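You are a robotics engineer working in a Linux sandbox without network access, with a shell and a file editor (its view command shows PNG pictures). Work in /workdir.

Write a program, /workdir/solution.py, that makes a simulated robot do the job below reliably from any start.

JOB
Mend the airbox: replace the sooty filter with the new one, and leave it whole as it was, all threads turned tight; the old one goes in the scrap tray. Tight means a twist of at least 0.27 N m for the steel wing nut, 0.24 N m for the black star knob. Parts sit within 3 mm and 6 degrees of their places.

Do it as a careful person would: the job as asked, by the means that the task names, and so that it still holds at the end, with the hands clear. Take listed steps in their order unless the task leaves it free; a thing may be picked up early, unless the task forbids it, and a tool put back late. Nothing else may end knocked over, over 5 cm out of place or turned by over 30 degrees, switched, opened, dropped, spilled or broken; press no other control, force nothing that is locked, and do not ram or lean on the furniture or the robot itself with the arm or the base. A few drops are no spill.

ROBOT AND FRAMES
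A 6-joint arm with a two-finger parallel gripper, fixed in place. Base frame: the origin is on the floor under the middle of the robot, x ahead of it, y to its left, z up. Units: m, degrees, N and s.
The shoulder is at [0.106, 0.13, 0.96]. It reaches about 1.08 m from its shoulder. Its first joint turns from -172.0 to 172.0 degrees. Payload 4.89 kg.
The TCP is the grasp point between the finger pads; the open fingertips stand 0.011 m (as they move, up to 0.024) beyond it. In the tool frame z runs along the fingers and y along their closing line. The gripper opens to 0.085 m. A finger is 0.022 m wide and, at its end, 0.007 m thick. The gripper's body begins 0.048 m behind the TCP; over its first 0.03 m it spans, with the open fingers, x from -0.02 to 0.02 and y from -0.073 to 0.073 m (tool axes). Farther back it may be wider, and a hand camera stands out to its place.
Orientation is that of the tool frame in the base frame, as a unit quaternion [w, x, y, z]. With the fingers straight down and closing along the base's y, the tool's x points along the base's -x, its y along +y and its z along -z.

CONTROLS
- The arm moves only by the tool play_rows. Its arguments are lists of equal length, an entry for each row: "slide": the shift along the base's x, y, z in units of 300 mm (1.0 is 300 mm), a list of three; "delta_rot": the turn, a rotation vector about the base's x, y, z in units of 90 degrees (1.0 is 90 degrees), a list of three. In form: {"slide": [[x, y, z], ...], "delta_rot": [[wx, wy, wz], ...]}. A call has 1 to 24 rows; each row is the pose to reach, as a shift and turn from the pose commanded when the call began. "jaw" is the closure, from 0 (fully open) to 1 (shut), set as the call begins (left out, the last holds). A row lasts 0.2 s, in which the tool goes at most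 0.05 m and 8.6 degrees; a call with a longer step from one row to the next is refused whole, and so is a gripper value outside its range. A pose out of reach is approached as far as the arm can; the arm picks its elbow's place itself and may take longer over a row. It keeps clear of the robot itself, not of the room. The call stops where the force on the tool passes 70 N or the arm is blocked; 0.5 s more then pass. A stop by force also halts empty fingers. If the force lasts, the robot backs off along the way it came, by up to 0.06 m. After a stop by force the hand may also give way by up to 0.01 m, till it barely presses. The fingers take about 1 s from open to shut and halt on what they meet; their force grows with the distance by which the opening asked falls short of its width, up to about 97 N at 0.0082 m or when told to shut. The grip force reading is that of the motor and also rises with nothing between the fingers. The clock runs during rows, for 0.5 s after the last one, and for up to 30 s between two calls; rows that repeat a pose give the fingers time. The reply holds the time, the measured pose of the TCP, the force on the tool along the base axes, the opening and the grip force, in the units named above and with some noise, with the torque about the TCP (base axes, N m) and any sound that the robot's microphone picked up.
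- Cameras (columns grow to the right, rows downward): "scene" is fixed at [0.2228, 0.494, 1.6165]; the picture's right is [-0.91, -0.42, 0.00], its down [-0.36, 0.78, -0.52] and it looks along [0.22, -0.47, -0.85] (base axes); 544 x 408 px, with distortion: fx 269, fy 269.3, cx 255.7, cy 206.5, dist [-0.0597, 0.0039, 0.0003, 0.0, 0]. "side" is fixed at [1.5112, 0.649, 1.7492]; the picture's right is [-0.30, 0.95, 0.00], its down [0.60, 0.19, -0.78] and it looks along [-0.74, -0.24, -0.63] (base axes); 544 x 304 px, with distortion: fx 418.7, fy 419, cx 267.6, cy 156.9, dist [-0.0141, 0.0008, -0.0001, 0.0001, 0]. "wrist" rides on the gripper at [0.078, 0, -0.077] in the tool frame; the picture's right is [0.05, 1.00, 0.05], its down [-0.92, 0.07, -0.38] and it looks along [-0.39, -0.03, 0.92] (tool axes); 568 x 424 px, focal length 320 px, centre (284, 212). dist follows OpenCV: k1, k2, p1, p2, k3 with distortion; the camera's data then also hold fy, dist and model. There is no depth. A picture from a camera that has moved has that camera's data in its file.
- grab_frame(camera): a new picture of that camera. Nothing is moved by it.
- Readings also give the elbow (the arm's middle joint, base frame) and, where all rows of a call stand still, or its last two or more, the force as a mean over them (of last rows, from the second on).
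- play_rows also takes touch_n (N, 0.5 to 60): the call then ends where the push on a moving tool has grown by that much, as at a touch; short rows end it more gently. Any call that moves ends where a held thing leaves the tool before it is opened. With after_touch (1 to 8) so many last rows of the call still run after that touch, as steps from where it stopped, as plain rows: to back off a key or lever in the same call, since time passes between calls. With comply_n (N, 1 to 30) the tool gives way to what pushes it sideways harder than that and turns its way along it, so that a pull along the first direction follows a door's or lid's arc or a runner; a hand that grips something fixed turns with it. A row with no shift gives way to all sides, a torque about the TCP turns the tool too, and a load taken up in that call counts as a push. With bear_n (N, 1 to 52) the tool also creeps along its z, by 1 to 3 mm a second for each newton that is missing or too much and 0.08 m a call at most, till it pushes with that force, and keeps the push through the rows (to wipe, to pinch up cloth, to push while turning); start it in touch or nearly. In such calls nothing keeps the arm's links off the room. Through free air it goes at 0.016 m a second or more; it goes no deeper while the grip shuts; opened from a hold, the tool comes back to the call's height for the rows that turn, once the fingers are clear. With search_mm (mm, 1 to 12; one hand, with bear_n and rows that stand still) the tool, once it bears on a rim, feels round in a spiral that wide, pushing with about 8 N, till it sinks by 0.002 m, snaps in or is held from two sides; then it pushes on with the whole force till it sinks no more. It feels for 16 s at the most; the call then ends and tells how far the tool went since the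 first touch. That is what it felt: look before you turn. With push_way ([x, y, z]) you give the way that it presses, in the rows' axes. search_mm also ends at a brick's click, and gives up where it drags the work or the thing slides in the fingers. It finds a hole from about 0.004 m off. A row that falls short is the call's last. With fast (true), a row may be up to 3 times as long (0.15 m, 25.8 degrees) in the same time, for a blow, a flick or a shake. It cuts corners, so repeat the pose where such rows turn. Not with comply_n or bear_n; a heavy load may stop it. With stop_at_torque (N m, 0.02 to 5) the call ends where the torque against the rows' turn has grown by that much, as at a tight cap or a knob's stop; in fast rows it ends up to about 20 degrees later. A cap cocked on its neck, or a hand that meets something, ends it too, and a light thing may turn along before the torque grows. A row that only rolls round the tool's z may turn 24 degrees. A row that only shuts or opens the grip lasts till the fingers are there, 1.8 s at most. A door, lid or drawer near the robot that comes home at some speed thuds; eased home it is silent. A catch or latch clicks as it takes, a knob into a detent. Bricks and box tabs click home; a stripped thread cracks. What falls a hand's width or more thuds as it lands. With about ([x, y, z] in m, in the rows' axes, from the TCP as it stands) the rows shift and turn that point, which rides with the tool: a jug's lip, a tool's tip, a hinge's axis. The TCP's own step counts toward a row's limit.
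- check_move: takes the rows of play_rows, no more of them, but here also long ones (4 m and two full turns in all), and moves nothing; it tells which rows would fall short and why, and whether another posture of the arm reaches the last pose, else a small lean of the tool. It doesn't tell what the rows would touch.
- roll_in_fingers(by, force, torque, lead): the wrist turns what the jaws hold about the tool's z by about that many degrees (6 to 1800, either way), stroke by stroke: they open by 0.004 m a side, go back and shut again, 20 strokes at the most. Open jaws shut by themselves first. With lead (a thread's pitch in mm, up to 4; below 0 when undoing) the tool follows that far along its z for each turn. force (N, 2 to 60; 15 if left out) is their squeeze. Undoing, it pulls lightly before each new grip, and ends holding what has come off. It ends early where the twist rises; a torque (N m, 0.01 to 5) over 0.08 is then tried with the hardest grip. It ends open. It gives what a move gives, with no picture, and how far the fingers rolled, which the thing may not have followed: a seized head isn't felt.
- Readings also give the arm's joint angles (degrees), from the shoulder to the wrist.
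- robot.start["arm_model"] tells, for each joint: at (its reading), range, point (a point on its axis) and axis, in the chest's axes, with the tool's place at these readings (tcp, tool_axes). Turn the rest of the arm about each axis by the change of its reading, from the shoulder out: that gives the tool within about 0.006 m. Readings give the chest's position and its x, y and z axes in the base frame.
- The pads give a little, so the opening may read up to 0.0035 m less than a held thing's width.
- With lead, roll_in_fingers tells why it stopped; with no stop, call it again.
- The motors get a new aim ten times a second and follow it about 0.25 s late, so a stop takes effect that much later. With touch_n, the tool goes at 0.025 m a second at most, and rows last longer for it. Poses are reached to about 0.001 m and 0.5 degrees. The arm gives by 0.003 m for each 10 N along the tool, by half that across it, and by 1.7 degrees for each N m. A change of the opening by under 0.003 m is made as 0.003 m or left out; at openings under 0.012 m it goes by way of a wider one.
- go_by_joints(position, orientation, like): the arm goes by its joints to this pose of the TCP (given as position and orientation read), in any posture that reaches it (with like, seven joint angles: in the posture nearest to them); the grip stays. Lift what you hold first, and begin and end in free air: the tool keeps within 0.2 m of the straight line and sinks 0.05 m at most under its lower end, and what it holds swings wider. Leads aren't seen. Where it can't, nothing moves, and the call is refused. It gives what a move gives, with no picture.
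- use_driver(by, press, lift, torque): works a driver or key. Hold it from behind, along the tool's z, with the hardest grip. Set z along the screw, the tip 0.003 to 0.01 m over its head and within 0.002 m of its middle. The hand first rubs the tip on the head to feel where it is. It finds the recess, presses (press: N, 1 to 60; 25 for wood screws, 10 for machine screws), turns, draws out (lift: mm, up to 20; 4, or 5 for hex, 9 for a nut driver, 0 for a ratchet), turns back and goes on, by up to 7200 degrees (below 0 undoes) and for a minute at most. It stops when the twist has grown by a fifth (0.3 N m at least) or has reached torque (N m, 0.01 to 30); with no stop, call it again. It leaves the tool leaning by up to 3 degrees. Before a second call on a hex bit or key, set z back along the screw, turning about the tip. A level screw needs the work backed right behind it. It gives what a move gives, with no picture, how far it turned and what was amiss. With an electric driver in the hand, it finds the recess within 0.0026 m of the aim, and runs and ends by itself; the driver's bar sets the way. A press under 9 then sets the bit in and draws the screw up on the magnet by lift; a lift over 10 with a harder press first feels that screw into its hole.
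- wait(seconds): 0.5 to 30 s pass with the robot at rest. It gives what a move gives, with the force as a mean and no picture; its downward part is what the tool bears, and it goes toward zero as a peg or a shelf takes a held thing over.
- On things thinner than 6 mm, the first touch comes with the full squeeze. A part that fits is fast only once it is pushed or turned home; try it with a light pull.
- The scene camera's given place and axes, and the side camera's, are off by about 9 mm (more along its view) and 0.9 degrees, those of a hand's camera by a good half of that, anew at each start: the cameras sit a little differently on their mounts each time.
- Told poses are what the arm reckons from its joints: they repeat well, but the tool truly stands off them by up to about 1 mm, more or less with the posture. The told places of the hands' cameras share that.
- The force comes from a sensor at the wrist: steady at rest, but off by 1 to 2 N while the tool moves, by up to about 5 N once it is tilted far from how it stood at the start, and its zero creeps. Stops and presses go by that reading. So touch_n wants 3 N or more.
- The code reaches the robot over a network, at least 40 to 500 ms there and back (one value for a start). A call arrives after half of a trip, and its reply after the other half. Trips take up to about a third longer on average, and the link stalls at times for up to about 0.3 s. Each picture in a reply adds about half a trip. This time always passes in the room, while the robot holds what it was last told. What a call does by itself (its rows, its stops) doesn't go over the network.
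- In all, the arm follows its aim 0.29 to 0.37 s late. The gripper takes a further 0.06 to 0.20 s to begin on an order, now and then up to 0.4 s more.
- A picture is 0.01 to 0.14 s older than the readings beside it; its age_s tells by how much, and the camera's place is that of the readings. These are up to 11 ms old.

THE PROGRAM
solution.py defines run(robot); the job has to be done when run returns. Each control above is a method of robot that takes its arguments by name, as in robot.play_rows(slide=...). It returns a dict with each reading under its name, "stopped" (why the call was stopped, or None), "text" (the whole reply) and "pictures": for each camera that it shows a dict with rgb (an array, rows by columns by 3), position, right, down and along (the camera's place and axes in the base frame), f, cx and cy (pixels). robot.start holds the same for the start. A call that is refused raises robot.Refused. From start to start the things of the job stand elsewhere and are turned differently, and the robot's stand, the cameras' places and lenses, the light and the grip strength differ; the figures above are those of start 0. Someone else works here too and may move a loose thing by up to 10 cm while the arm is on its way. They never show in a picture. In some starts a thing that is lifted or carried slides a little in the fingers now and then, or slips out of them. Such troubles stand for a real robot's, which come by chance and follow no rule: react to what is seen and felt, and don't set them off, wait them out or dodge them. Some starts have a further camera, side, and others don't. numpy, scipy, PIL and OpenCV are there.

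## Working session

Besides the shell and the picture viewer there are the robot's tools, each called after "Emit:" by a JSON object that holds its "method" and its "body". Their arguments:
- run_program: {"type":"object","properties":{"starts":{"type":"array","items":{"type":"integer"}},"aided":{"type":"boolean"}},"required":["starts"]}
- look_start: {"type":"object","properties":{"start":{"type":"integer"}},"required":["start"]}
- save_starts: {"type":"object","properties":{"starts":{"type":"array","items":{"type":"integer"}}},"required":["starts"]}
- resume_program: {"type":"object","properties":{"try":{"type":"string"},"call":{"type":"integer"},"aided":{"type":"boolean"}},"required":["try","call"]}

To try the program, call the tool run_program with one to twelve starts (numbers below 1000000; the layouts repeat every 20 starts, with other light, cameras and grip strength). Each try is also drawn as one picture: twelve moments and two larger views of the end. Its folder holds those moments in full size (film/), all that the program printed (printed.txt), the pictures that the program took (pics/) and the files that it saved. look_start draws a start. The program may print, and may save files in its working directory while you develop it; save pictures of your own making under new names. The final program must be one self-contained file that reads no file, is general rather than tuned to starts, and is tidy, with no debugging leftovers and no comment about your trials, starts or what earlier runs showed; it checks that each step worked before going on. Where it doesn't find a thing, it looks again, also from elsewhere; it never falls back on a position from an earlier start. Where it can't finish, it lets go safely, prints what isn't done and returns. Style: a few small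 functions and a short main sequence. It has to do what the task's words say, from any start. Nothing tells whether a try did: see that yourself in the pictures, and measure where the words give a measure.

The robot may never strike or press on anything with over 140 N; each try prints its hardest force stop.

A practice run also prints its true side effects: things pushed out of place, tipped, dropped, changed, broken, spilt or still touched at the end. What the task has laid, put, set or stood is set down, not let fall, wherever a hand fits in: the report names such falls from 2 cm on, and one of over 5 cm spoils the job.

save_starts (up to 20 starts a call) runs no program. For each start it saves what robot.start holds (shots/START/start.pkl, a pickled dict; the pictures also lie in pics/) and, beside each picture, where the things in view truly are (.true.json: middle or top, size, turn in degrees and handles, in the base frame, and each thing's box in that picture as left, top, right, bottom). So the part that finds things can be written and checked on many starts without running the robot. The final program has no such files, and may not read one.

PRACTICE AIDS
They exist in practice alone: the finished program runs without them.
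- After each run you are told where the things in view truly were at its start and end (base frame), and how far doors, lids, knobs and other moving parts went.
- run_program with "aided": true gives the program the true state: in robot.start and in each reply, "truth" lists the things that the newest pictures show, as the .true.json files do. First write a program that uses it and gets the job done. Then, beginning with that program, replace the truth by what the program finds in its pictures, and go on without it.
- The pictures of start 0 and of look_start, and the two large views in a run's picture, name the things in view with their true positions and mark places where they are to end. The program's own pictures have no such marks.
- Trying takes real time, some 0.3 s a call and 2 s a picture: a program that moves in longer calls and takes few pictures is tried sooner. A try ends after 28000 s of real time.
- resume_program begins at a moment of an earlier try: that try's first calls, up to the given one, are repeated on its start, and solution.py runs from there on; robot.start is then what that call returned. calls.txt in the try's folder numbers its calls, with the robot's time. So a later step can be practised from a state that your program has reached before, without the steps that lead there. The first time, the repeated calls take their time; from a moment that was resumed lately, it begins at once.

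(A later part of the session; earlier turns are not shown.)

Emit:
{"method": "run_program", "body": {"starts": [100,101,102,103,104,105,108,109,110,111,112,113]}}

```text
start 100: the program ran to its end; ended at 1026 s after 608 calls; force stops 0; side effects: none; picture: runs/035_start100/film.png
truly, at the start (base frame, m): new filter middle [0.642, 0.434, 0.806], turned -89.0 degrees; yellow airbox hood middle [0.478, 0.456, 0.884], turned 47.0 degrees; black star knob middle [0.478, 0.456, 0.934], turned 96.0 degrees; scrap top [0.693, 0.608, 0.786], turned -112.0 degrees
truly, at the end (base frame, m): new filter middle [0.478, 0.456, 0.868], turned -82.0 degrees; yellow airbox hood middle [0.478, 0.456, 0.884], turned 47.0 degrees; black star knob middle [0.478, 0.456, 0.933], turned -80.0 degrees; sooty filter middle [0.694, 0.611, 0.81], turned -25.0 degrees; scrap top [0.693, 0.608, 0.786], turned -112.0 degrees; airbox leaflet middle [0.267, 0.589, 0.919], turned 46.0 degrees; scrap tray middle [0.693, 0.608, 0.797], turned -112.0 degrees
The airbox is mended.

start 101: the program ran to its end; ended at 1169 s after 539 calls; force stops 0; side effects: none; picture: runs/035_start101/film.png
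truly, at the start (base frame, m): new filter middle [0.711, 0.496, 0.749], turned -71.0 degrees; yellow airbox hood middle [0.555, 0.468, 0.825], turned 43.0 degrees; black star knob middle [0.555, 0.468, 0.876], turned 40.0 degrees; scrap top [0.672, 0.67, 0.729], turned 37.0 degrees
truly, at the end (base frame, m): new filter middle [0.555, 0.468, 0.809], turned -70.0 degrees; yellow airbox hood middle [0.555, 0.469, 0.825], turned 43.0 degrees; black star knob middle [0.555, 0.468, 0.874], turned 164.0 degrees; sooty filter middle [0.672, 0.668, 0.754], turned -17.0 degrees; scrap top [0.672, 0.67, 0.729], turned 37.0 degrees; airbox leaflet middle [0.424, 0.698, 0.844], turned 42.0 degrees; scrap tray middle [0.672, 0.67, 0.74], turned 37.0 degrees
truly, parts that move: door lever turns from 0 (shut) to 40 (open) degrees: -0 at the start, -0 to -0 on the way, -0 at the end
The airbox is mended.

start 102: the program ran to its end; ended at 1136 s after 633 calls; force stops 0; side effects: none; picture: runs/035_start102/film.png
truly, at the start (base frame, m): new filter middle [0.508, 0.409, 0.638], turned -139.0 degrees; yellow airbox hood middle [0.398, 0.473, 0.707], turned 39.0 degrees; black star knob middle [0.398, 0.473, 0.752], turned -93.0 degrees; scrap top [0.527, 0.619, 0.62], turned 34.0 degrees; door lever middle [-0.192, 0.494, 0.901], turned to -0.0 degrees (shut 0.0, open 40.0); airbox leaflet middle [0.251, 0.65, 0.733], turned 40.0 degrees
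truly, at the end (base frame, m): new filter middle [0.398, 0.472, 0.693], turned -135.0 degrees; yellow airbox hood middle [0.397, 0.472, 0.707], turned 39.0 degrees; black star knob middle [0.398, 0.473, 0.75], turned 141.0 degrees; sooty filter middle [0.526, 0.62, 0.642], turned 42.0 degrees; scrap top [0.528, 0.619, 0.62], turned 34.0 degrees; airbox leaflet middle [0.251, 0.65, 0.733], turned 40.0 degrees; scrap tray middle [0.528, 0.619, 0.63], turned 34.0 degrees; gold friction plate middle [0.711, 0.622, 0.621], turned 12.0 degrees
truly, parts that move: door lever turns from 0 (shut) to 40 (open) degrees: -0 at the start, -0 to -0 on the way, -0 at the end
The airbox is mended.

start 103: the program ran to its end; ended at 1017 s after 580 calls; force stops 0; side effects: none; picture: runs/035_start103/film.png
truly, at the start (base frame, m): new filter middle [0.669, 0.396, 0.705], turned -86.0 degrees; yellow airbox hood middle [0.426, 0.424, 0.782], turned 45.0 degrees; black star knob middle [0.426, 0.424, 0.832], turned -9.0 degrees; scrap top [0.592, 0.58, 0.684], turned 57.0 degrees; airbox leaflet middle [0.272, 0.635, 0.81], turned 36.0 degrees
truly, at the end (base frame, m): new filter middle [0.426, 0.425, 0.765], turned -93.0 degrees; yellow airbox hood middle [0.426, 0.424, 0.782], turned 44.0 degrees; black star knob middle [0.426, 0.424, 0.831], turned -7.0 degrees; sooty filter middle [0.593, 0.581, 0.709], turned 45.0 degrees; scrap top [0.592, 0.58, 0.684], turned 57.0 degrees; airbox leaflet middle [0.272, 0.635, 0.81], turned 36.0 degrees; scrap tray middle [0.592, 0.58, 0.696], turned 57.0 degrees
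The airbox is mended.

start 104: the program ran to its end; ended at 1173 s after 612 calls; force stops 0; side effects: none; picture: runs/035_start104/film.png
truly, at the start (base frame, m): new filter middle [0.705, 0.436, 0.882], turned -62.0 degrees; yellow airbox hood middle [0.493, 0.44, 0.968], turned 38.0 degrees; black star knob middle [0.493, 0.44, 1.023], turned 63.0 degrees; scrap top [0.597, 0.588, 0.86], turned 33.0 degrees; door lever middle [-0.245, 0.439, 1.146], turned to -0.0 degrees (shut 0.0, open 40.0)
truly, at the end (base frame, m): new filter middle [0.492, 0.44, 0.95], turned -72.0 degrees; yellow airbox hood middle [0.493, 0.44, 0.968], turned 38.0 degrees; black star knob middle [0.493, 0.44, 1.022], turned -82.0 degrees; sooty filter middle [0.598, 0.59, 0.887], turned 46.0 degrees; scrap top [0.597, 0.588, 0.86], turned 33.0 degrees; airbox leaflet middle [0.355, 0.656, 1.007], turned 39.0 degrees; scrap tray middle [0.597, 0.588, 0.872], turned 33.0 degrees
truly, parts that move: door lever turns from 0 (shut) to 40 (open) degrees: -0 at the start, -0 to -0 on the way, -0 at the end
The airbox is mended.

start 105: the program ran to its end; ended at 1034 s after 527 calls; force stops 0; side effects: none; picture: runs/035_start105/film.png
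truly, at the start (base frame, m): new filter middle [0.505, 0.447, 0.742], turned 157.0 degrees; yellow airbox hood middle [0.314, 0.486, 0.825], turned 49.0 degrees; black star knob middle [0.314, 0.486, 0.883], turned 43.0 degrees; scrap top [0.417, 0.631, 0.718], turned -138.0 degrees; airbox leaflet middle [0.106, 0.642, 0.844], turned 36.0 degrees
truly, at the end (base frame, m): new filter middle [0.314, 0.486, 0.807], turned 160.0 degrees; yellow airbox hood middle [0.314, 0.486, 0.825], turned 48.0 degrees; black star knob middle [0.314, 0.486, 0.882], turned 151.0 degrees; sooty filter middle [0.417, 0.633, 0.746], turned 49.0 degrees; scrap top [0.417, 0.631, 0.718], turned -138.0 degrees; airbox leaflet middle [0.106, 0.642, 0.844], turned 36.0 degrees; scrap tray middle [0.417, 0.631, 0.729], turned -138.0 degrees
The airbox is mended.

start 108: the program ran to its end; ended at 1117 s after 595 calls; force stops 0; side effects: none; picture: runs/035_start108/film.png
truly, at the start (base frame, m): new filter middle [0.659, 0.494, 0.712], turned -11.0 degrees; yellow airbox hood middle [0.518, 0.499, 0.781], turned 46.0 degrees; black star knob middle [0.518, 0.499, 0.827], turned 103.0 degrees; scrap top [0.621, 0.626, 0.694], turned 46.0 degrees
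truly, at the end (base frame, m): new filter middle [0.517, 0.5, 0.766], turned -9.0 degrees; yellow airbox hood middle [0.518, 0.5, 0.781], turned 45.0 degrees; black star knob middle [0.518, 0.499, 0.825], turned 165.0 degrees; sooty filter middle [0.619, 0.628, 0.716], turned 46.0 degrees; scrap top [0.621, 0.627, 0.694], turned 46.0 degrees; scrap tray middle [0.621, 0.627, 0.703], turned 46.0 degrees; airbox leaflet middle [0.37, 0.711, 0.811], turned 42.0 degrees; gold friction plate middle [0.783, 0.629, 0.694], turned 80.0 degrees
The airbox is mended.

start 109: the program ran to its end; ended at 1120 s after 571 calls; force stops 0; side effects: none; picture: runs/035_start109/film.png
truly, at the start (base frame, m): new filter middle [0.662, 0.469, 0.774], turned -1.0 degrees; yellow airbox hood middle [0.438, 0.469, 0.857], turned 50.0 degrees; black star knob middle [0.438, 0.469, 0.916], turned -116.0 degrees; scrap top [0.591, 0.605, 0.75], turned 72.0 degrees
truly, at the end (base frame, m): new filter middle [0.438, 0.47, 0.838], turned 3.0 degrees; yellow airbox hood middle [0.438, 0.469, 0.857], turned 50.0 degrees; black star knob middle [0.438, 0.469, 0.914], turned 82.0 degrees; sooty filter middle [0.593, 0.607, 0.778], turned 50.0 degrees; scrap top [0.592, 0.605, 0.75], turned 72.0 degrees; airbox leaflet middle [0.274, 0.679, 0.886], turned 52.0 degrees; scrap tray middle [0.592, 0.605, 0.761], turned 72.0 degrees
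The airbox is mended.

start 110: the program ran to its end; ended at 1117 s after 585 calls; force stops 0; side effects: none; picture: runs/035_start110/film.png
truly, at the start (base frame, m): new filter middle [0.493, 0.565, 0.659], turned -74.0 degrees; yellow airbox hood middle [0.317, 0.561, 0.729], turned 51.0 degrees; black star knob middle [0.317, 0.561, 0.777], turned 51.0 degrees; scrap top [0.386, 0.468, 0.639], turned -35.0 degrees; scrap tray middle [0.386, 0.468, 0.648], turned -35.0 degrees
truly, at the end (base frame, m): new filter middle [0.317, 0.561, 0.714], turned 53.0 degrees; yellow airbox hood middle [0.317, 0.561, 0.729], turned 51.0 degrees; black star knob middle [0.317, 0.561, 0.777], turned 3.0 degrees; sooty filter middle [0.385, 0.468, 0.663], turned 51.0 degrees; scrap top [0.386, 0.468, 0.639], turned -35.0 degrees; scrap tray middle [0.386, 0.468, 0.648], turned -35.0 degrees; airbox leaflet middle [0.221, 0.754, 0.745], turned 40.0 degrees; white rope pulley middle [0.541, 0.847, 0.647], turned 95.0 degrees
The airbox is mended.

start 111: the program ran to its end; ended at 1039 s after 553 calls; force stops 0; side effects: none; picture: runs/035_start111/film.png
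truly, at the start (base frame, m): new filter middle [0.531, 0.619, 0.806], turned 31.0 degrees; yellow airbox hood middle [0.352, 0.618, 0.889], turned 51.0 degrees; black star knob middle [0.352, 0.618, 0.944], turned 51.0 degrees; scrap top [0.46, 0.826, 0.783], turned 35.0 degrees; door lever middle [-0.389, 0.482, 1.049], turned to -0.0 degrees (shut 0.0, open 40.0)
truly, at the end (base frame, m): new filter middle [0.352, 0.617, 0.87], turned 27.0 degrees; yellow airbox hood middle [0.352, 0.618, 0.889], turned 51.0 degrees; black star knob middle [0.352, 0.618, 0.944], turned 114.0 degrees; sooty filter middle [0.458, 0.828, 0.811], turned -24.0 degrees; scrap top [0.46, 0.826, 0.783], turned 35.0 degrees; airbox leaflet middle [0.115, 0.783, 0.923], turned 47.0 degrees; scrap tray middle [0.46, 0.826, 0.794], turned 35.0 degrees
truly, parts that move: door lever turns from 0 (shut) to 40 (open) degrees: -0 at the start, -0 to -0 on the way, -0 at the end
The airbox is mended.

start 112: the program ran to its end; ended at 1027 s after 538 calls; force stops 0; side effects: none; picture: runs/035_start112/film.png
truly, at the start (base frame, m): new filter middle [0.771, 0.579, 0.721], turned 13.0 degrees; yellow airbox hood middle [0.488, 0.529, 0.797], turned 45.0 degrees; black star knob middle [0.488, 0.529, 0.847], turned 45.0 degrees; scrap top [0.656, 0.698, 0.7], turned 71.0 degrees; airbox leaflet middle [0.284, 0.694, 0.832], turned 44.0 degrees
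truly, at the end (base frame, m): new filter middle [0.488, 0.53, 0.781], turned 114.0 degrees; yellow airbox hood middle [0.489, 0.529, 0.797], turned 45.0 degrees; black star knob middle [0.488, 0.529, 0.847], turned 164.0 degrees; sooty filter middle [0.655, 0.7, 0.725], turned -44.0 degrees; scrap top [0.656, 0.698, 0.7], turned 71.0 degrees; airbox leaflet middle [0.284, 0.694, 0.832], turned 44.0 degrees; scrap tray middle [0.656, 0.698, 0.711], turned 71.0 degrees
The airbox is mended.

start 113: the program ran to its end; ended at 985 s after 515 calls; force stops 0; side effects: none; picture: runs/035_start113/film.png
truly, at the start (base frame, m): new filter middle [0.691, 0.521, 0.742], turned -148.0 degrees; yellow airbox hood middle [0.506, 0.441, 0.811], turned 40.0 degrees; black star knob middle [0.506, 0.441, 0.857], turned -126.0 degrees; scrap top [0.624, 0.625, 0.723], turned 71.0 degrees
truly, at the end (base frame, m): new filter middle [0.505, 0.441, 0.796], turned -142.0 degrees; yellow airbox hood middle [0.506, 0.442, 0.811], turned 40.0 degrees; black star knob middle [0.506, 0.441, 0.856], turned 66.0 degrees; sooty filter middle [0.624, 0.626, 0.745], turned 42.0 degrees; scrap top [0.625, 0.625, 0.723], turned 71.0 degrees; airbox leaflet middle [0.309, 0.591, 0.837], turned 44.0 degrees; scrap tray middle [0.625, 0.625, 0.733], turned 71.0 degrees
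The airbox is mended.
```

```bash
cd /workdir && md5sum solution.py && wc -l solution.py && ls runs | grep '^035' && grep -il -E "held thing|thud|left the" runs/035*/calls.txt; for d in runs/035*; do echo $d; cat $d/printed.txt | tail -5; done
```

```text
47dda697005c7aa0c487611b6f8f15ac  solution.py
939 solution.py
035_start100
035_start101
035_start102
035_start103
035_start104
035_start105
035_start108
035_start109
035_start110
035_start111
035_start112
035_start113
runs/035_start100
The airbox is mended.
runs/035_start101
The airbox is mended.
runs/035_start102
The airbox is mended.
runs/035_start103
The airbox is mended.
runs/035_start104
The airbox is mended.
runs/035_start105
The airbox is mended.
runs/035_start108
The airbox is mended.
runs/035_start109
The airbox is mended.
runs/035_start110
The airbox is mended.
runs/035_start111
The airbox is mended.
runs/035_start112
The airbox is mended.
runs/035_start113
The airbox is mended.
```

```bash
cd /workdir && ls runs/035_start109 && head -20 runs/035_start109/calls.txt
```

```text
calls.txt
film
film.png
pics
printed.txt
solution.py
1 0.1 s grab_frame
2 2.4 s play_rows
3 4.1 s play_rows
4 4.2 s grab_frame
5 7.1 s play_rows
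6 7.3 s grab_frame
7 9.8 s play_rows
8 10.0 s grab_frame
9 14.6 s play_rows
10 14.8 s grab_frame
11 18.5 s play_rows
12 19.8 s play_rows
13 20.0 s grab_frame
14 22.7 s play_rows
15 26.8 s play_rows
16 31.4 s play_rows
17 32.9 s play_rows
18 34.2 s play_rows
19 36.5 s play_rows
20 40.1 s play_rows
```

View /workdir/runs/035_start109/film.png

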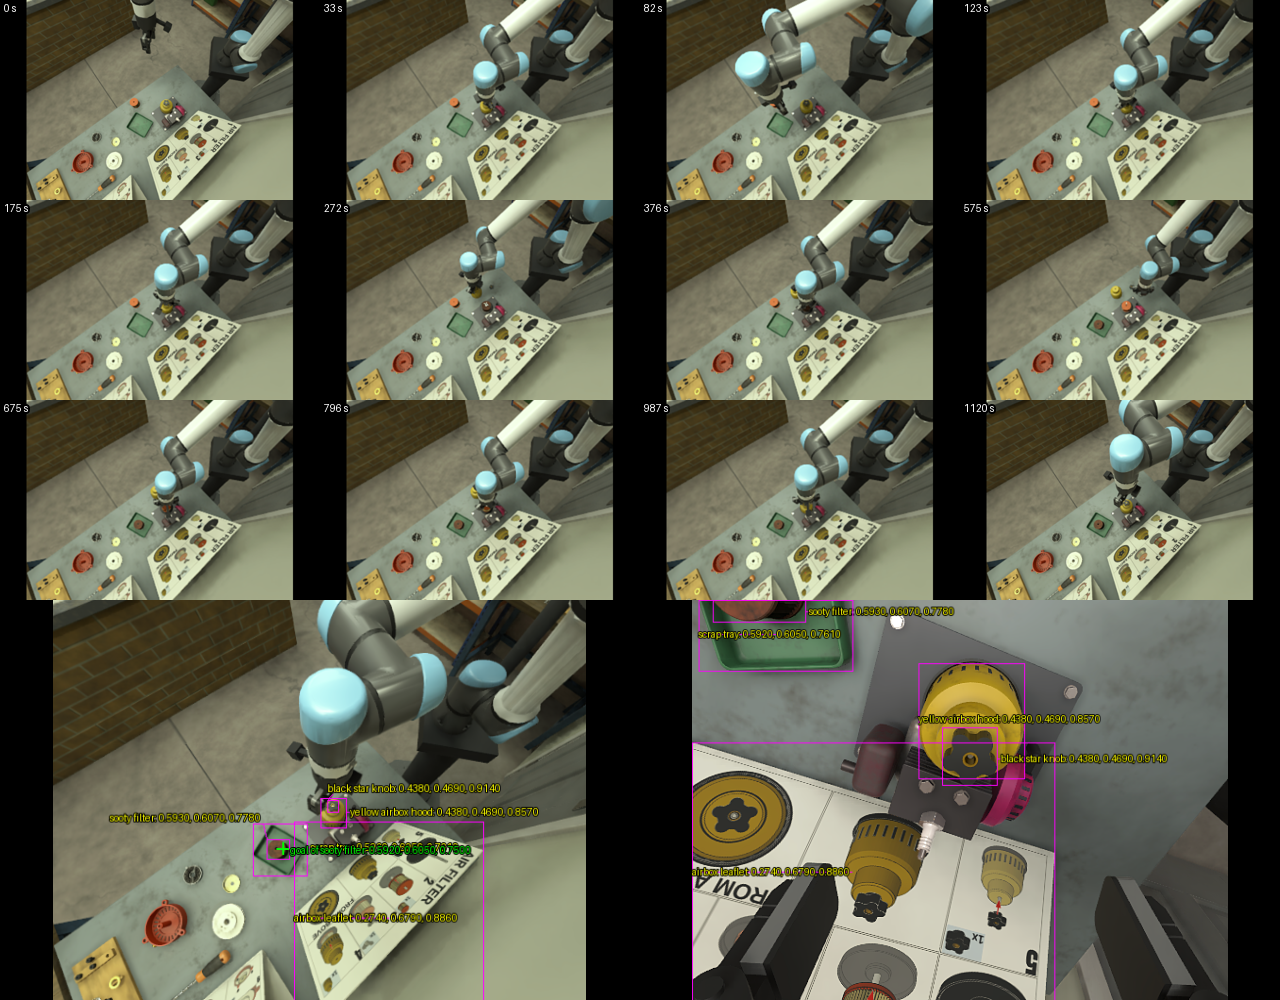

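```bash
cd /workdir && cat solution.py | sed -n 1,480p
```

```text
"""Change the airbox filter: knob, hood, wing nut and old filter come off, then all is built up again.

Parts are found by fitting their outlines to wrist pictures; contacts and twists are felt at the wrist.
"""
import math
from contextlib import suppress
from dataclasses import dataclass, replace
from itertools import product

import cv2
import numpy as np
from scipy import ndimage
from scipy.optimize import least_squares
from scipy.spatial.transform import Rotation

UP = np.array([0.0, 0.0, 1.0])


class Trouble(Exception):
    """A step that cannot be finished."""


class Mishap(Trouble):
    """Something has gone wrong in a step that can be begun again."""


def heading(degrees):
    angle = np.radians(degrees)
    return np.stack([np.cos(angle), np.sin(angle), 0 * angle], axis=-1)


def bearing(vector):
    return np.degrees(np.arctan2(vector[..., 1], vector[..., 0]))


def turn(vector):
    return Rotation.from_rotvec(np.array(vector, float), degrees=True)


def at_height(point, z):
    return np.array([point[0], point[1], z])


def apart(a, b):
    """Level distance between points."""
    return np.linalg.norm((np.asarray(a) - b)[..., :2], axis=-1)


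def nearest(angle, period, to):
    """The angle, shifted by whole periods to lie nearest to another."""
    return (angle - to + period / 2) % period - period / 2 + to


# ---------------------------------------------------------------- pictures

class View:
    """A picture with its camera; `mount` corrects the camera's told place and axes."""

    def __init__(self, picture, mount=np.zeros(6)):
        self.picture = picture
        self.focal, self.centre = picture["f"], np.array([picture["cx"], picture["cy"]])
        self.remount(mount)
        self.rgb = cv2.GaussianBlur(np.float32(picture["rgb"]), (0, 0), 0.7)
        self.du = cv2.Scharr(self.rgb, -1, 1, 0) / 32
        self.dv = cv2.Scharr(self.rgb, -1, 0, 1) / 32
        uu, uv, vv = (cv2.GaussianBlur((a * b).sum(2), (0, 0), 0.8)
                      for a, b in ((self.du, self.du), (self.du, self.dv), (self.dv, self.dv)))
        strength = uu + vv + 4 * np.median(uu + vv) + 6
        self.grain = np.dstack([(uu - vv) / strength, 2 * uv / strength])

    def remount(self, mount):
        axes = np.array([self.picture[key] for key in ("right", "down", "along")])
        self.eye = np.array(self.picture["position"]) + mount[:3] @ axes
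        self.axes = Rotation.from_rotvec(mount[3:]).as_matrix() @ axes

    def pixels(self, points):
        seen = (points - self.eye) @ self.axes.T
        return seen[..., :2] / np.maximum(seen[..., 2:], 1e-3) * self.focal + self.centre

    def ray(self, pixels):
        flat = (np.asarray(pixels) - self.centre) / self.focal
        return flat @ self.axes[:2] + self.axes[2]

    def on_level(self, pixels, z):
        ray = self.ray(pixels)
        return self.eye + ray * (z - self.eye[2]) / ray[..., 2:]

    def tinted(self, tint):
        """Mask of the strongly coloured pixels in a range of hues, with the colour cast taken out."""
        pale = self.rgb[self.rgb.min(2) >= 0.55 * self.rgb.max(2)].mean(0)
        hue, colour, light = cv2.split(cv2.cvtColor(self.rgb * (pale.mean() / pale), cv2.COLOR_RGB2HSV))
        first, last, least = tint
        return np.uint8(((hue - first) % 360 < last - first) & (colour > least) & (light > 35))

    def patches(self, tint):
        """Convex hulls of the patches of one tint, the largest first."""
        mask = cv2.morphologyEx(self.tinted(tint), cv2.MORPH_OPEN, np.ones((2, 2)))
        contours = cv2.findContours(mask, cv2.RETR_EXTERNAL, cv2.CHAIN_APPROX_SIMPLE)[0]
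        hulls = [cv2.convexHull(contour)[:, 0] for contour in contours if cv2.contourArea(contour) > 40]
        return sorted(hulls, key=cv2.contourArea, reverse=True)


def sample(image, pixels, method=cv2.INTER_LINEAR):
    """Values of an image at a table of pixel positions; zero outside it."""
    return cv2.remap(image, np.float32(pixels), None, method)


@dataclass
class Pose:
    """The middle of a part's top, its lean about x and y, its turn, and the kit's width and height."""
    values: np.ndarray

    top = property(lambda self: self.values[:3])
    lean = property(lambda self: math.hypot(*self.values[3:5]))
    yaw = property(lambda self: self.values[5])
    size = property(lambda self: self.values[6:])
    rotation = property(lambda self: turn([*self.values[3:5], 0]) * turn(self.yaw * UP))

    def moved(self, top, rotation=None):
        """The same part with its top elsewhere and, if given, in another attitude."""
        rotation = self.rotation if rotation is None else rotation
        lean = Rotation.align_vectors([rotation.apply(UP)], [UP])[0]
        yaw = (lean.inv() * rotation).as_rotvec(degrees=True)[2]
        return Pose(np.r_[top, lean.as_rotvec(degrees=True)[:2], yaw, self.size])

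    def upright(self, top=None, yaw=None):
        return self.moved(self.top if top is None else top, turn((self.yaw if yaw is None else yaw) * UP))


def placed(outline, pose):
    """An outline's points and tangents in the base frame."""
    scaled = outline[:, :2] * pose.size[[0, 0, 1]] @ pose.rotation.as_matrix().T
    return scaled[:, 0] + pose.top, scaled[:, 1]


def facing(view, outline, pose):
    """The stretch of an outline that faces the camera, with its points and its normals in the picture."""
    points, tangents = placed(outline, pose)
    shown = np.sum(pose.rotation.apply(outline[:, 2]) * (view.eye - points), axis=1) > 0
    along = (view.pixels(points + 0.01 * tangents) - view.pixels(points))[shown]
    normals = along[:, ::-1] * [1, -1] / (np.linalg.norm(along, axis=1, keepdims=True) + 1e-12)
    return outline[shown], points[shown], normals


def agreement(views, outline, pose, shifts=np.zeros((1, 3))):
    """How well the pictures' edges run along the outline, from about 0 to 1, for each shift of the part."""
    scores = []
    for view in views:
        _, points, normals = facing(view, outline, pose)
        grain = np.c_[normals[:, 0] ** 2 - normals[:, 1] ** 2, 2 * normals.prod(1)] / len(points)
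        scores.append(np.concatenate([
            np.einsum("spk,pk->s", sample(view.grain, view.pixels(points + some[:, None])), grain)
            for some in np.array_split(shifts, 1 + len(shifts) // 4000)]))
    return np.mean(scores, axis=0)


def search(views, outline, poses, shifts):
    """Of several poses, each tried at all shifts, the one that agrees best with the pictures."""
    shifts = shifts.reshape(-1, 3)
    scores = np.array([agreement(views, outline, pose, shifts) for pose in poses])
    which, shift = np.unravel_index(scores.argmax(), scores.shape)
    return poses[which].moved(poses[which].top + shifts[shift])


def edges_near(view, outline, pose, span):
    """For each facing point of the outline, the clearest edge within `span` pixels across it."""
    outline, points, normals = facing(view, outline, pose)
    steps = np.arange(-span, span + 0.1, 0.2)
    across = view.pixels(points)[:, None] + steps[:, None] * normals[:, None]
    slope = np.linalg.norm(sample(view.du, across, cv2.INTER_CUBIC) * normals[:, None, :1]
                           + sample(view.dv, across, cv2.INTER_CUBIC) * normals[:, None, 1:], axis=2)
    peaks = slope * (slope >= ndimage.maximum_filter1d(slope, 5, mode="constant", cval=1e9))
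    best = np.argmax(peaks * np.exp(-1.5 * (steps / span) ** 2), axis=1)
    rows = np.arange(len(best))
    return outline, across[rows, best], normals * np.minimum(peaks[rows, best] / 8, 1)[:, None]


def fit(views, outline, pose, doubt):
    """Refine a pose on the pictures' edges; `doubt` tells how far each of its values may be off."""
    doubt, guess = np.array(doubt, float), pose.values
    change = np.zeros(len(guess))
    for span in (4, 3, 2, 2):
        found = [edges_near(view, outline, pose, span) for view in views]

        def misfit(trial):
            tried = Pose(guess + doubt * trial)
            return np.concatenate([trial * 0.5] + [
                np.sum((view.pixels(placed(shown, tried)[0]) - edges) * normals, axis=1)
                for view, (shown, edges, normals) in zip(views, found)])

        change = least_squares(misfit, change, loss="cauchy", f_scale=span / 4, max_nfev=12).x
        pose = Pose(guess + doubt * change)
    return pose


def grid(reach, step, axes=np.eye(3)[:2]):
    """Shifts on a square grid in the plane of two axes."""
    line = np.arange(-reach, reach + step / 2, step)
    return np.stack(np.meshgrid(line, line), axis=-1) @ axes


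def curve(points, faces=UP):
    """Outline samples (point, tangent, side from which it shows) between consecutive points."""
    points = np.asarray(points, float)
    faces = np.broadcast_to(faces, points.shape)
    return np.stack([(points[1:] + points[:-1]) / 2, np.diff(points, axis=0), faces[1:] + faces[:-1]], axis=1)


def circle(radius, depth, count, rise=None):
    """A level circle below a part's top; with `rise`, only its side towards the camera shows."""
    out = heading(np.linspace(0, 360, count + 1))
    return curve(radius * out - depth * UP, UP if rise is None else out + rise * UP)


# ---------------------------------------------------------------- the parts

def lobes(depth, rise=None):
    """The five lobes of the star knob."""
    arcs = [(heading(angle), heading(angle + np.linspace(-80, 80, 9))) for angle in range(0, 360, 72)]
    return [curve(0.148 * middle + 0.0657 * out - depth * UP, UP if rise is None else out + rise * UP)
            for middle, out in arcs]


def wings():
    """The two wings of the nut: their ridges, and the edges of the face that shows."""
    ridge = np.linspace([0.0186, 0.11, 0], [0.0186, 0.2, 0], 6)
    edge = np.r_[np.linspace([0.017, 0.215, -0.02], [0.017, 0.215, -0.07], 3),
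                 np.linspace([0.017, 0.212, -0.095], [0.017, 0.11, -0.158], 6)]
    flips = list(product((-1, 1), (-1, 1), [1]))
    return [curve(ridge * flip) for flip in flips] + [curve(edge * flip, [flip[0], 0, -0.3]) for flip in flips]


@dataclass(eq=False)
class Part:
    """A part's shape, in shares of the hood's width (across) and of the hood's height (up and down)."""
    name: str
    outline: np.ndarray
    width: float  # between the fingers
    height: float
    depth: float  # of the fingertips below its top
    level: float  # of its top above the hood's top, when fitted
    entered: float  # above its seat, at most, once the stud is in its hole
    likeness: float  # the agreement that tells it from other things on the bench
    period: int = 0  # degrees of turn after which a threaded part looks the same
    tight: float = 0  # N m

    radius = property(lambda self: self.outline[:, 0, :2].max())

    def turns(self, pose):
        return [pose.upright(yaw=pose.yaw + angle) for angle in range(0, self.period or 1, 9)]

    def shows(self, view, pose):
        """Whether a picture shows the part in this pose, with its middle and both its sides."""
        third = np.digitize(self.outline[:, 0, 1], [-0.1, 0.1])
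        return (agreement([view], self.outline, pose) > self.likeness
                and all(agreement([view], self.outline[third == each], pose) > 0.25 for each in range(3)))


KNOB = Part("star knob", np.concatenate([circle(0.0596, 0, 24), circle(0.0414, 0, 12), *lobes(0), *lobes(0.136, -0.1)]),
            width=0.377, height=0.21, depth=0.18, level=0.21, entered=0.113, likeness=0.62, period=72, tight=0.24)
HOOD_SIDE = np.concatenate([circle(0.285, 0.024, 32, 0), circle(0.2957, 0.281, 32, 0), circle(0.4455, 0.329, 48, 0),
                            circle(0.499, 0.99, 64, -0.1)])
HOOD = Part("hood", np.concatenate([circle(0.26, 0, 32), circle(0.043, 0, 12), HOOD_SIDE]),
            width=0.588, height=1, depth=0.23, level=0, entered=0.02, likeness=0.68)
NUT = Part("wing nut", np.concatenate([circle(0.085, 0.086, 20), circle(0.053, 0.086, 16), circle(0.0946, 0.2, 20, 0),
                                       *wings()]),
           width=0.442, height=0.2, depth=0.17, level=-0.2, entered=0.25, likeness=0.5, period=180, tight=0.27)
NEW = Part("new filter", np.concatenate([circle(0.36, 0.011, 48), circle(0.055, 0, 16),
                                         circle(0.352, 0.605, 48, -0.1)]),
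           width=0.715, height=0.605, depth=0.22, level=-0.4, entered=0.08, likeness=0.72)
OLD = replace(NEW, name="sooty filter", likeness=0.6)
AIRBOX = np.concatenate([KNOB.outline[:36], HOOD_SIDE - [KNOB.height * UP, 0 * UP, 0 * UP]])
STUD_LEVEL, BENCH_LEVEL, HUB_WIDTH, VENTS = 0.14, -1.73, 0.195, 24
USUAL_SIZE = 0.08  # m; the first guess at the hood's width and height
YELLOW, GREEN = (31, 68, 0.42), (90, 175, 0.2)  # first hue, last hue, least saturation


# ---------------------------------------------------------------- the hand

SHOULDER = np.array([0.06, 0.0, 0.96])
PALM = 0.046  # free room behind the TCP
# Balls (x, y, z, radius) that cover the camera, the knuckles and the fingers of the upright hand.
HAND_SHAPE = np.array([[-0.085, 0, 0.075, 0.035], [0, -0.05, 0.06, 0.025], [0, 0.05, 0.06, 0.025],
                       [0, -0.035, -0.008, 0.014], [0, 0.035, -0.008, 0.014]])


def attitude(yaw, lean=0):
    """The hand's turn from pointing straight down; with a lean, the fingers point away from its camera."""
    return turn(yaw * UP) * turn([0, -lean, 0])


def fingertips(opening):
    """How far the fingertips stand beyond the TCP."""
    return 0.024 - 0.013 * ((opening - 0.012) / 0.073) ** 2


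def leeway(points):
    """How far points lie outside the zone in which the arm would meet its own stand."""
    return apart(points, 0) - np.interp(bearing(points), [35, 45], [0.33, 0.41])


def in_reach(place, yaw, lean):
    back = attitude(yaw, lean).apply(UP)
    wrist = place + 0.242 * back - SHOULDER
    out = math.sqrt(max(0, wrist[:2] @ wrist[:2] - 0.134 ** 2))
    stretch = math.hypot(out - 0.1 * back[2], wrist[2] + 0.1 * back @ heading(bearing(wrist)))
    return stretch < 0.8 and leeway(wrist + SHOULDER) > 0


class Hand:
    """Moves of the gripper. Those that may end early return whether they went the whole way."""

    def __init__(self, robot):
        self.robot, self.reading, self.mount = robot, robot.start, np.zeros(6)

    place = property(lambda self: np.array(self.reading["position"]))
    rotation = property(lambda self: Rotation.from_quat(np.roll(self.reading["orientation"], -1)) * turn([0, 180, 0]))
    middle = property(lambda self: self.reading["joint angles"][0], doc="The yaw in the middle of the wrist's range.")
    yaw = property(lambda self: nearest(bearing(self.rotation.apply([1, 0, 0])), 360, self.middle))
    lift = property(lambda self: self.reading.get("mean force", self.reading["force"])[2])
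    twist = property(lambda self: self.reading["moment"][2])

    def look(self):
        return View(self.robot.grab_frame(camera="wrist")["pictures"]["wrist"], self.mount)

    def move(self, shift=0 * UP, spin=0 * UP, step=0.04, angle=8, rest=1, **options):
        """Shift and turn evenly, in rows of at most `step` and `angle`, then rest for some rows."""
        count = max(1, math.ceil(np.linalg.norm(shift) / step), math.ceil(np.linalg.norm(spin) / angle))
        shares, done = np.minimum(np.arange(1, count + rest + 1) / count, 1), 0
        for rows in np.array_split(shares, math.ceil(len(shares) / 24)):
            self.reading = self.robot.play_rows(slide=np.outer(rows - done, shift / 0.3).tolist(),
                                                delta_rot=np.outer(rows - done, spin / 90).tolist(), **options)
            if self.reading["stopped"] or "out of reach" in self.reading["text"]:
                return False
            done = rows[-1]
        return True

    def roll(self, yaw, angle=22, **options):
        upright = self.rotation.apply(UP)[2] > math.cos(math.radians(1))
        return self.move(spin=(yaw - self.yaw) * UP, angle=angle if upright else min(angle, 8), **options)

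    def go(self, place, yaw, lean=0, **options):
        if abs(yaw - self.yaw) > 120:
            self.roll(yaw)
        spin = (attitude(yaw, lean) * self.rotation.inv()).as_rotvec(degrees=True)
        return self.move(place - self.place, spin, **options)

    def feel_down(self, most, step=0.002):
        """Sink until something is touched; tells whether anything was."""
        return not self.move(-most * UP, step=step, touch_n=5)

    def grip(self, opening):
        self.move(rest=0, jaw=float(np.clip(1 - opening / 0.085, 0, 1)))


# ---------------------------------------------------------------- finding the airbox

def bench_bearings(robot):
    """Directions within reach in which the fixed camera shows something like the tray or the hood."""
    view = View(robot.grab_frame(camera="scene")["pictures"]["scene"])
    ahead = bearing(np.array(robot.start["position"]))
    for tint, size in ((GREEN, 2 * USUAL_SIZE), (YELLOW, 1.25 * USUAL_SIZE)):
        for hull in view.patches(tint)[:4]:
            middle, radius = cv2.minEnclosingCircle(hull)
            place = view.eye + view.ray(middle) * size * view.focal / (2 * radius)
            if np.linalg.norm(place - SHOULDER) < 1.4 and abs(bearing(place) - ahead) < 75:
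                yield bearing(place)


def spot_airbox(view):
    """The pose of the knob on the closed airbox, were that of the usual width, or None."""
    for hull in view.patches(YELLOW)[:8]:
        ray = view.ray(cv2.minAreaRect(hull)[0])
        ray *= USUAL_SIZE * view.focal * math.sqrt(0.85 * np.linalg.norm(ray) / cv2.contourArea(hull))
        guesses = [Pose(np.r_[view.eye + far * ray + 0.7 * height * UP, 0, 0, 0, USUAL_SIZE, height])
                   for far, height in product(np.geomspace(0.72, 1.4, 13), USUAL_SIZE * np.linspace(0.8, 1.3, 6))]
        pose = fit([view], AIRBOX, search([view], AIRBOX, guesses, grid(0.024, 0.001)), [0.01] * 3 + [0] * 4 + [0.005])
        if agreement([view], AIRBOX, pose) > 0.66:
            return pose
    return None


def sight_airbox(hand):
    """Two pictures of the airbox, from afar and from above, each with the pose that it suggests."""
    height = hand.place[2] + 0.05
    for distance in (0.5, 0.43, 0.56):
        for yaw in bench_bearings(hand.robot):
            for towards in ((bearing(hand.place) + yaw) / 2, yaw):
                hand.go(at_height(distance * heading(towards), height), towards)
            afar = hand.look()
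            if first := spot_airbox(afar):
                hand.go(first.top + 0.16 * UP, yaw)
                above = hand.look()
                if second := spot_airbox(above):
                    return [(afar, first), (above, second)]
    raise Trouble("the airbox is nowhere to be seen")


def adjust_camera(hand, marks, top, felt=None):
    """Correct the camera's mount so that all its marks of the knob's top meet in one point, and return that."""
    def misfit(values):
        for view, _ in marks:
            view.remount(values[:6])
        off_felt = 0 if felt is None else values[8] - felt
        return np.concatenate([values[:3] * 40, values[3:6] * 20, [off_felt * 2000]] + [
            (view.pixels(values[6:]) - mark) * 0.15 / np.linalg.norm(view.eye - top) for view, mark in marks])

    values = least_squares(misfit, np.r_[hand.mount, top], x_scale=0.001).x
    if np.abs(misfit(values)).max() > 4:
        raise Trouble("the pictures of the knob do not agree")
    hand.mount = values[:6]
    return values[6:]


def mark_knob(hand, knob, height, yaw):
    """A picture from over the knob, with the pixel of the middle of its top."""
    for higher in (0, 0.015, 0.03):
        hand.go(knob.top + (height + higher) * UP, hand.middle + yaw)
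        view = hand.look()
        seen = search([view], KNOB.outline, KNOB.turns(knob), grid(0.03, 0.0006))
        seen = fit([view], KNOB.outline, seen, [0.005, 0.005, 0.005, 0, 0, 5, 0, 0])
        if agreement([view], KNOB.outline, seen) > 0.5:
            return view, view.pixels(seen.top)
    raise Trouble("the knob is not to be seen from close by")


def feel_top(hand, top, yaw, doubt):
    """The height at which the shut fingers touch a top that is known to within `doubt`."""
    hand.grip(0)
    hand.go(top + (fingertips(0) + doubt) * UP, yaw)
    touched = hand.feel_down(2 * doubt, step=0.0015)
    felt = hand.place[2] - fingertips(0)
    hand.move(doubt * UP)
    hand.grip(0.085)
    if not touched:
        raise Trouble("nothing is felt where the pictures show a top")
    return felt


def locate_knob(hand):
    """The pose of the knob on the closed airbox, with the pictures from all round that gave it."""
    sights = sight_airbox(hand)
    marks = [(view, view.pixels(pose.top)) for view, pose in sights]
    view, rough = sights[-1]
    top = adjust_camera(hand, marks, rough.top)
    knob = Pose(np.r_[top, 0, 0, 0, rough.size * (view.eye - top)[2] / (view.eye - rough.top)[2]])
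    for yaw in (0, 120, -120):
        marks.append(mark_knob(hand, knob, 0.05, yaw))
        knob = knob.moved(adjust_camera(hand, marks, knob.top))
    felt = feel_top(hand, knob.top, hand.middle, 0.025)
    knob = knob.moved(adjust_camera(hand, marks, knob.top, felt))
    marks += [mark_knob(hand, knob, 0.012, yaw) for yaw in (-90, 90)]
    return knob.moved(adjust_camera(hand, marks, knob.top, felt)), [view for view, _ in marks[1:]]


def by_vents(view, hood):
    """The hood's pose, turned to the nearest match with the vent slots that face the camera."""
    angles = bearing(view.eye - hood.top) - hood.yaw + np.arange(-30, 30, 0.5)
    band = hood.top + hood.rotation.apply((0.495 * heading(angles) - 0.83 * UP) * hood.size[[0, 0, 1]])
    light = np.ma.masked_equal(sample(view.rgb, view.pixels(band)[None], cv2.INTER_NEAREST)[0].sum(1), 0)
    phase = bearing((light.mean() - light).filled(0) @ heading(VENTS * angles))
    return hood.moved(hood.top, hood.rotation * turn(phase / VENTS * UP))


def measure_hood(views, knob, bench):
    """The hood's pose and size; its height goes with that of the knob over the bench."""
    height = (knob.top[2] - bench) / (KNOB.level - BENCH_LEVEL)
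    guesses = [Pose(np.r_[knob.top - KNOB.height * height * UP, 0, 0, 0, width, height])
               for width in knob.size[0] * np.linspace(0.9, 1.1, 21)]
    hood = search(views, HOOD_SIDE, guesses, np.outer([0, -0.001, -0.002], UP))
    return by_vents(views[-1], fit(views, HOOD_SIDE, hood, [0, 0, 0.002, 0, 0, 0, 0.004, 0.002]))


def engine_bearing(views, foot):
    """The direction from the stud to the engine, which hides the paler bench on that side."""
    ring = np.multiply.outer(np.linspace(0.055, 0.105, 12), heading(np.arange(0, 360, 3)))
    light = np.ma.masked_equal([sample(view.rgb, view.pixels(foot + ring)).min(2) for view in views], 0)
    light = np.ma.median(light, axis=0)
    return bearing(ring[light < np.ma.median(light)].mean(0))
```

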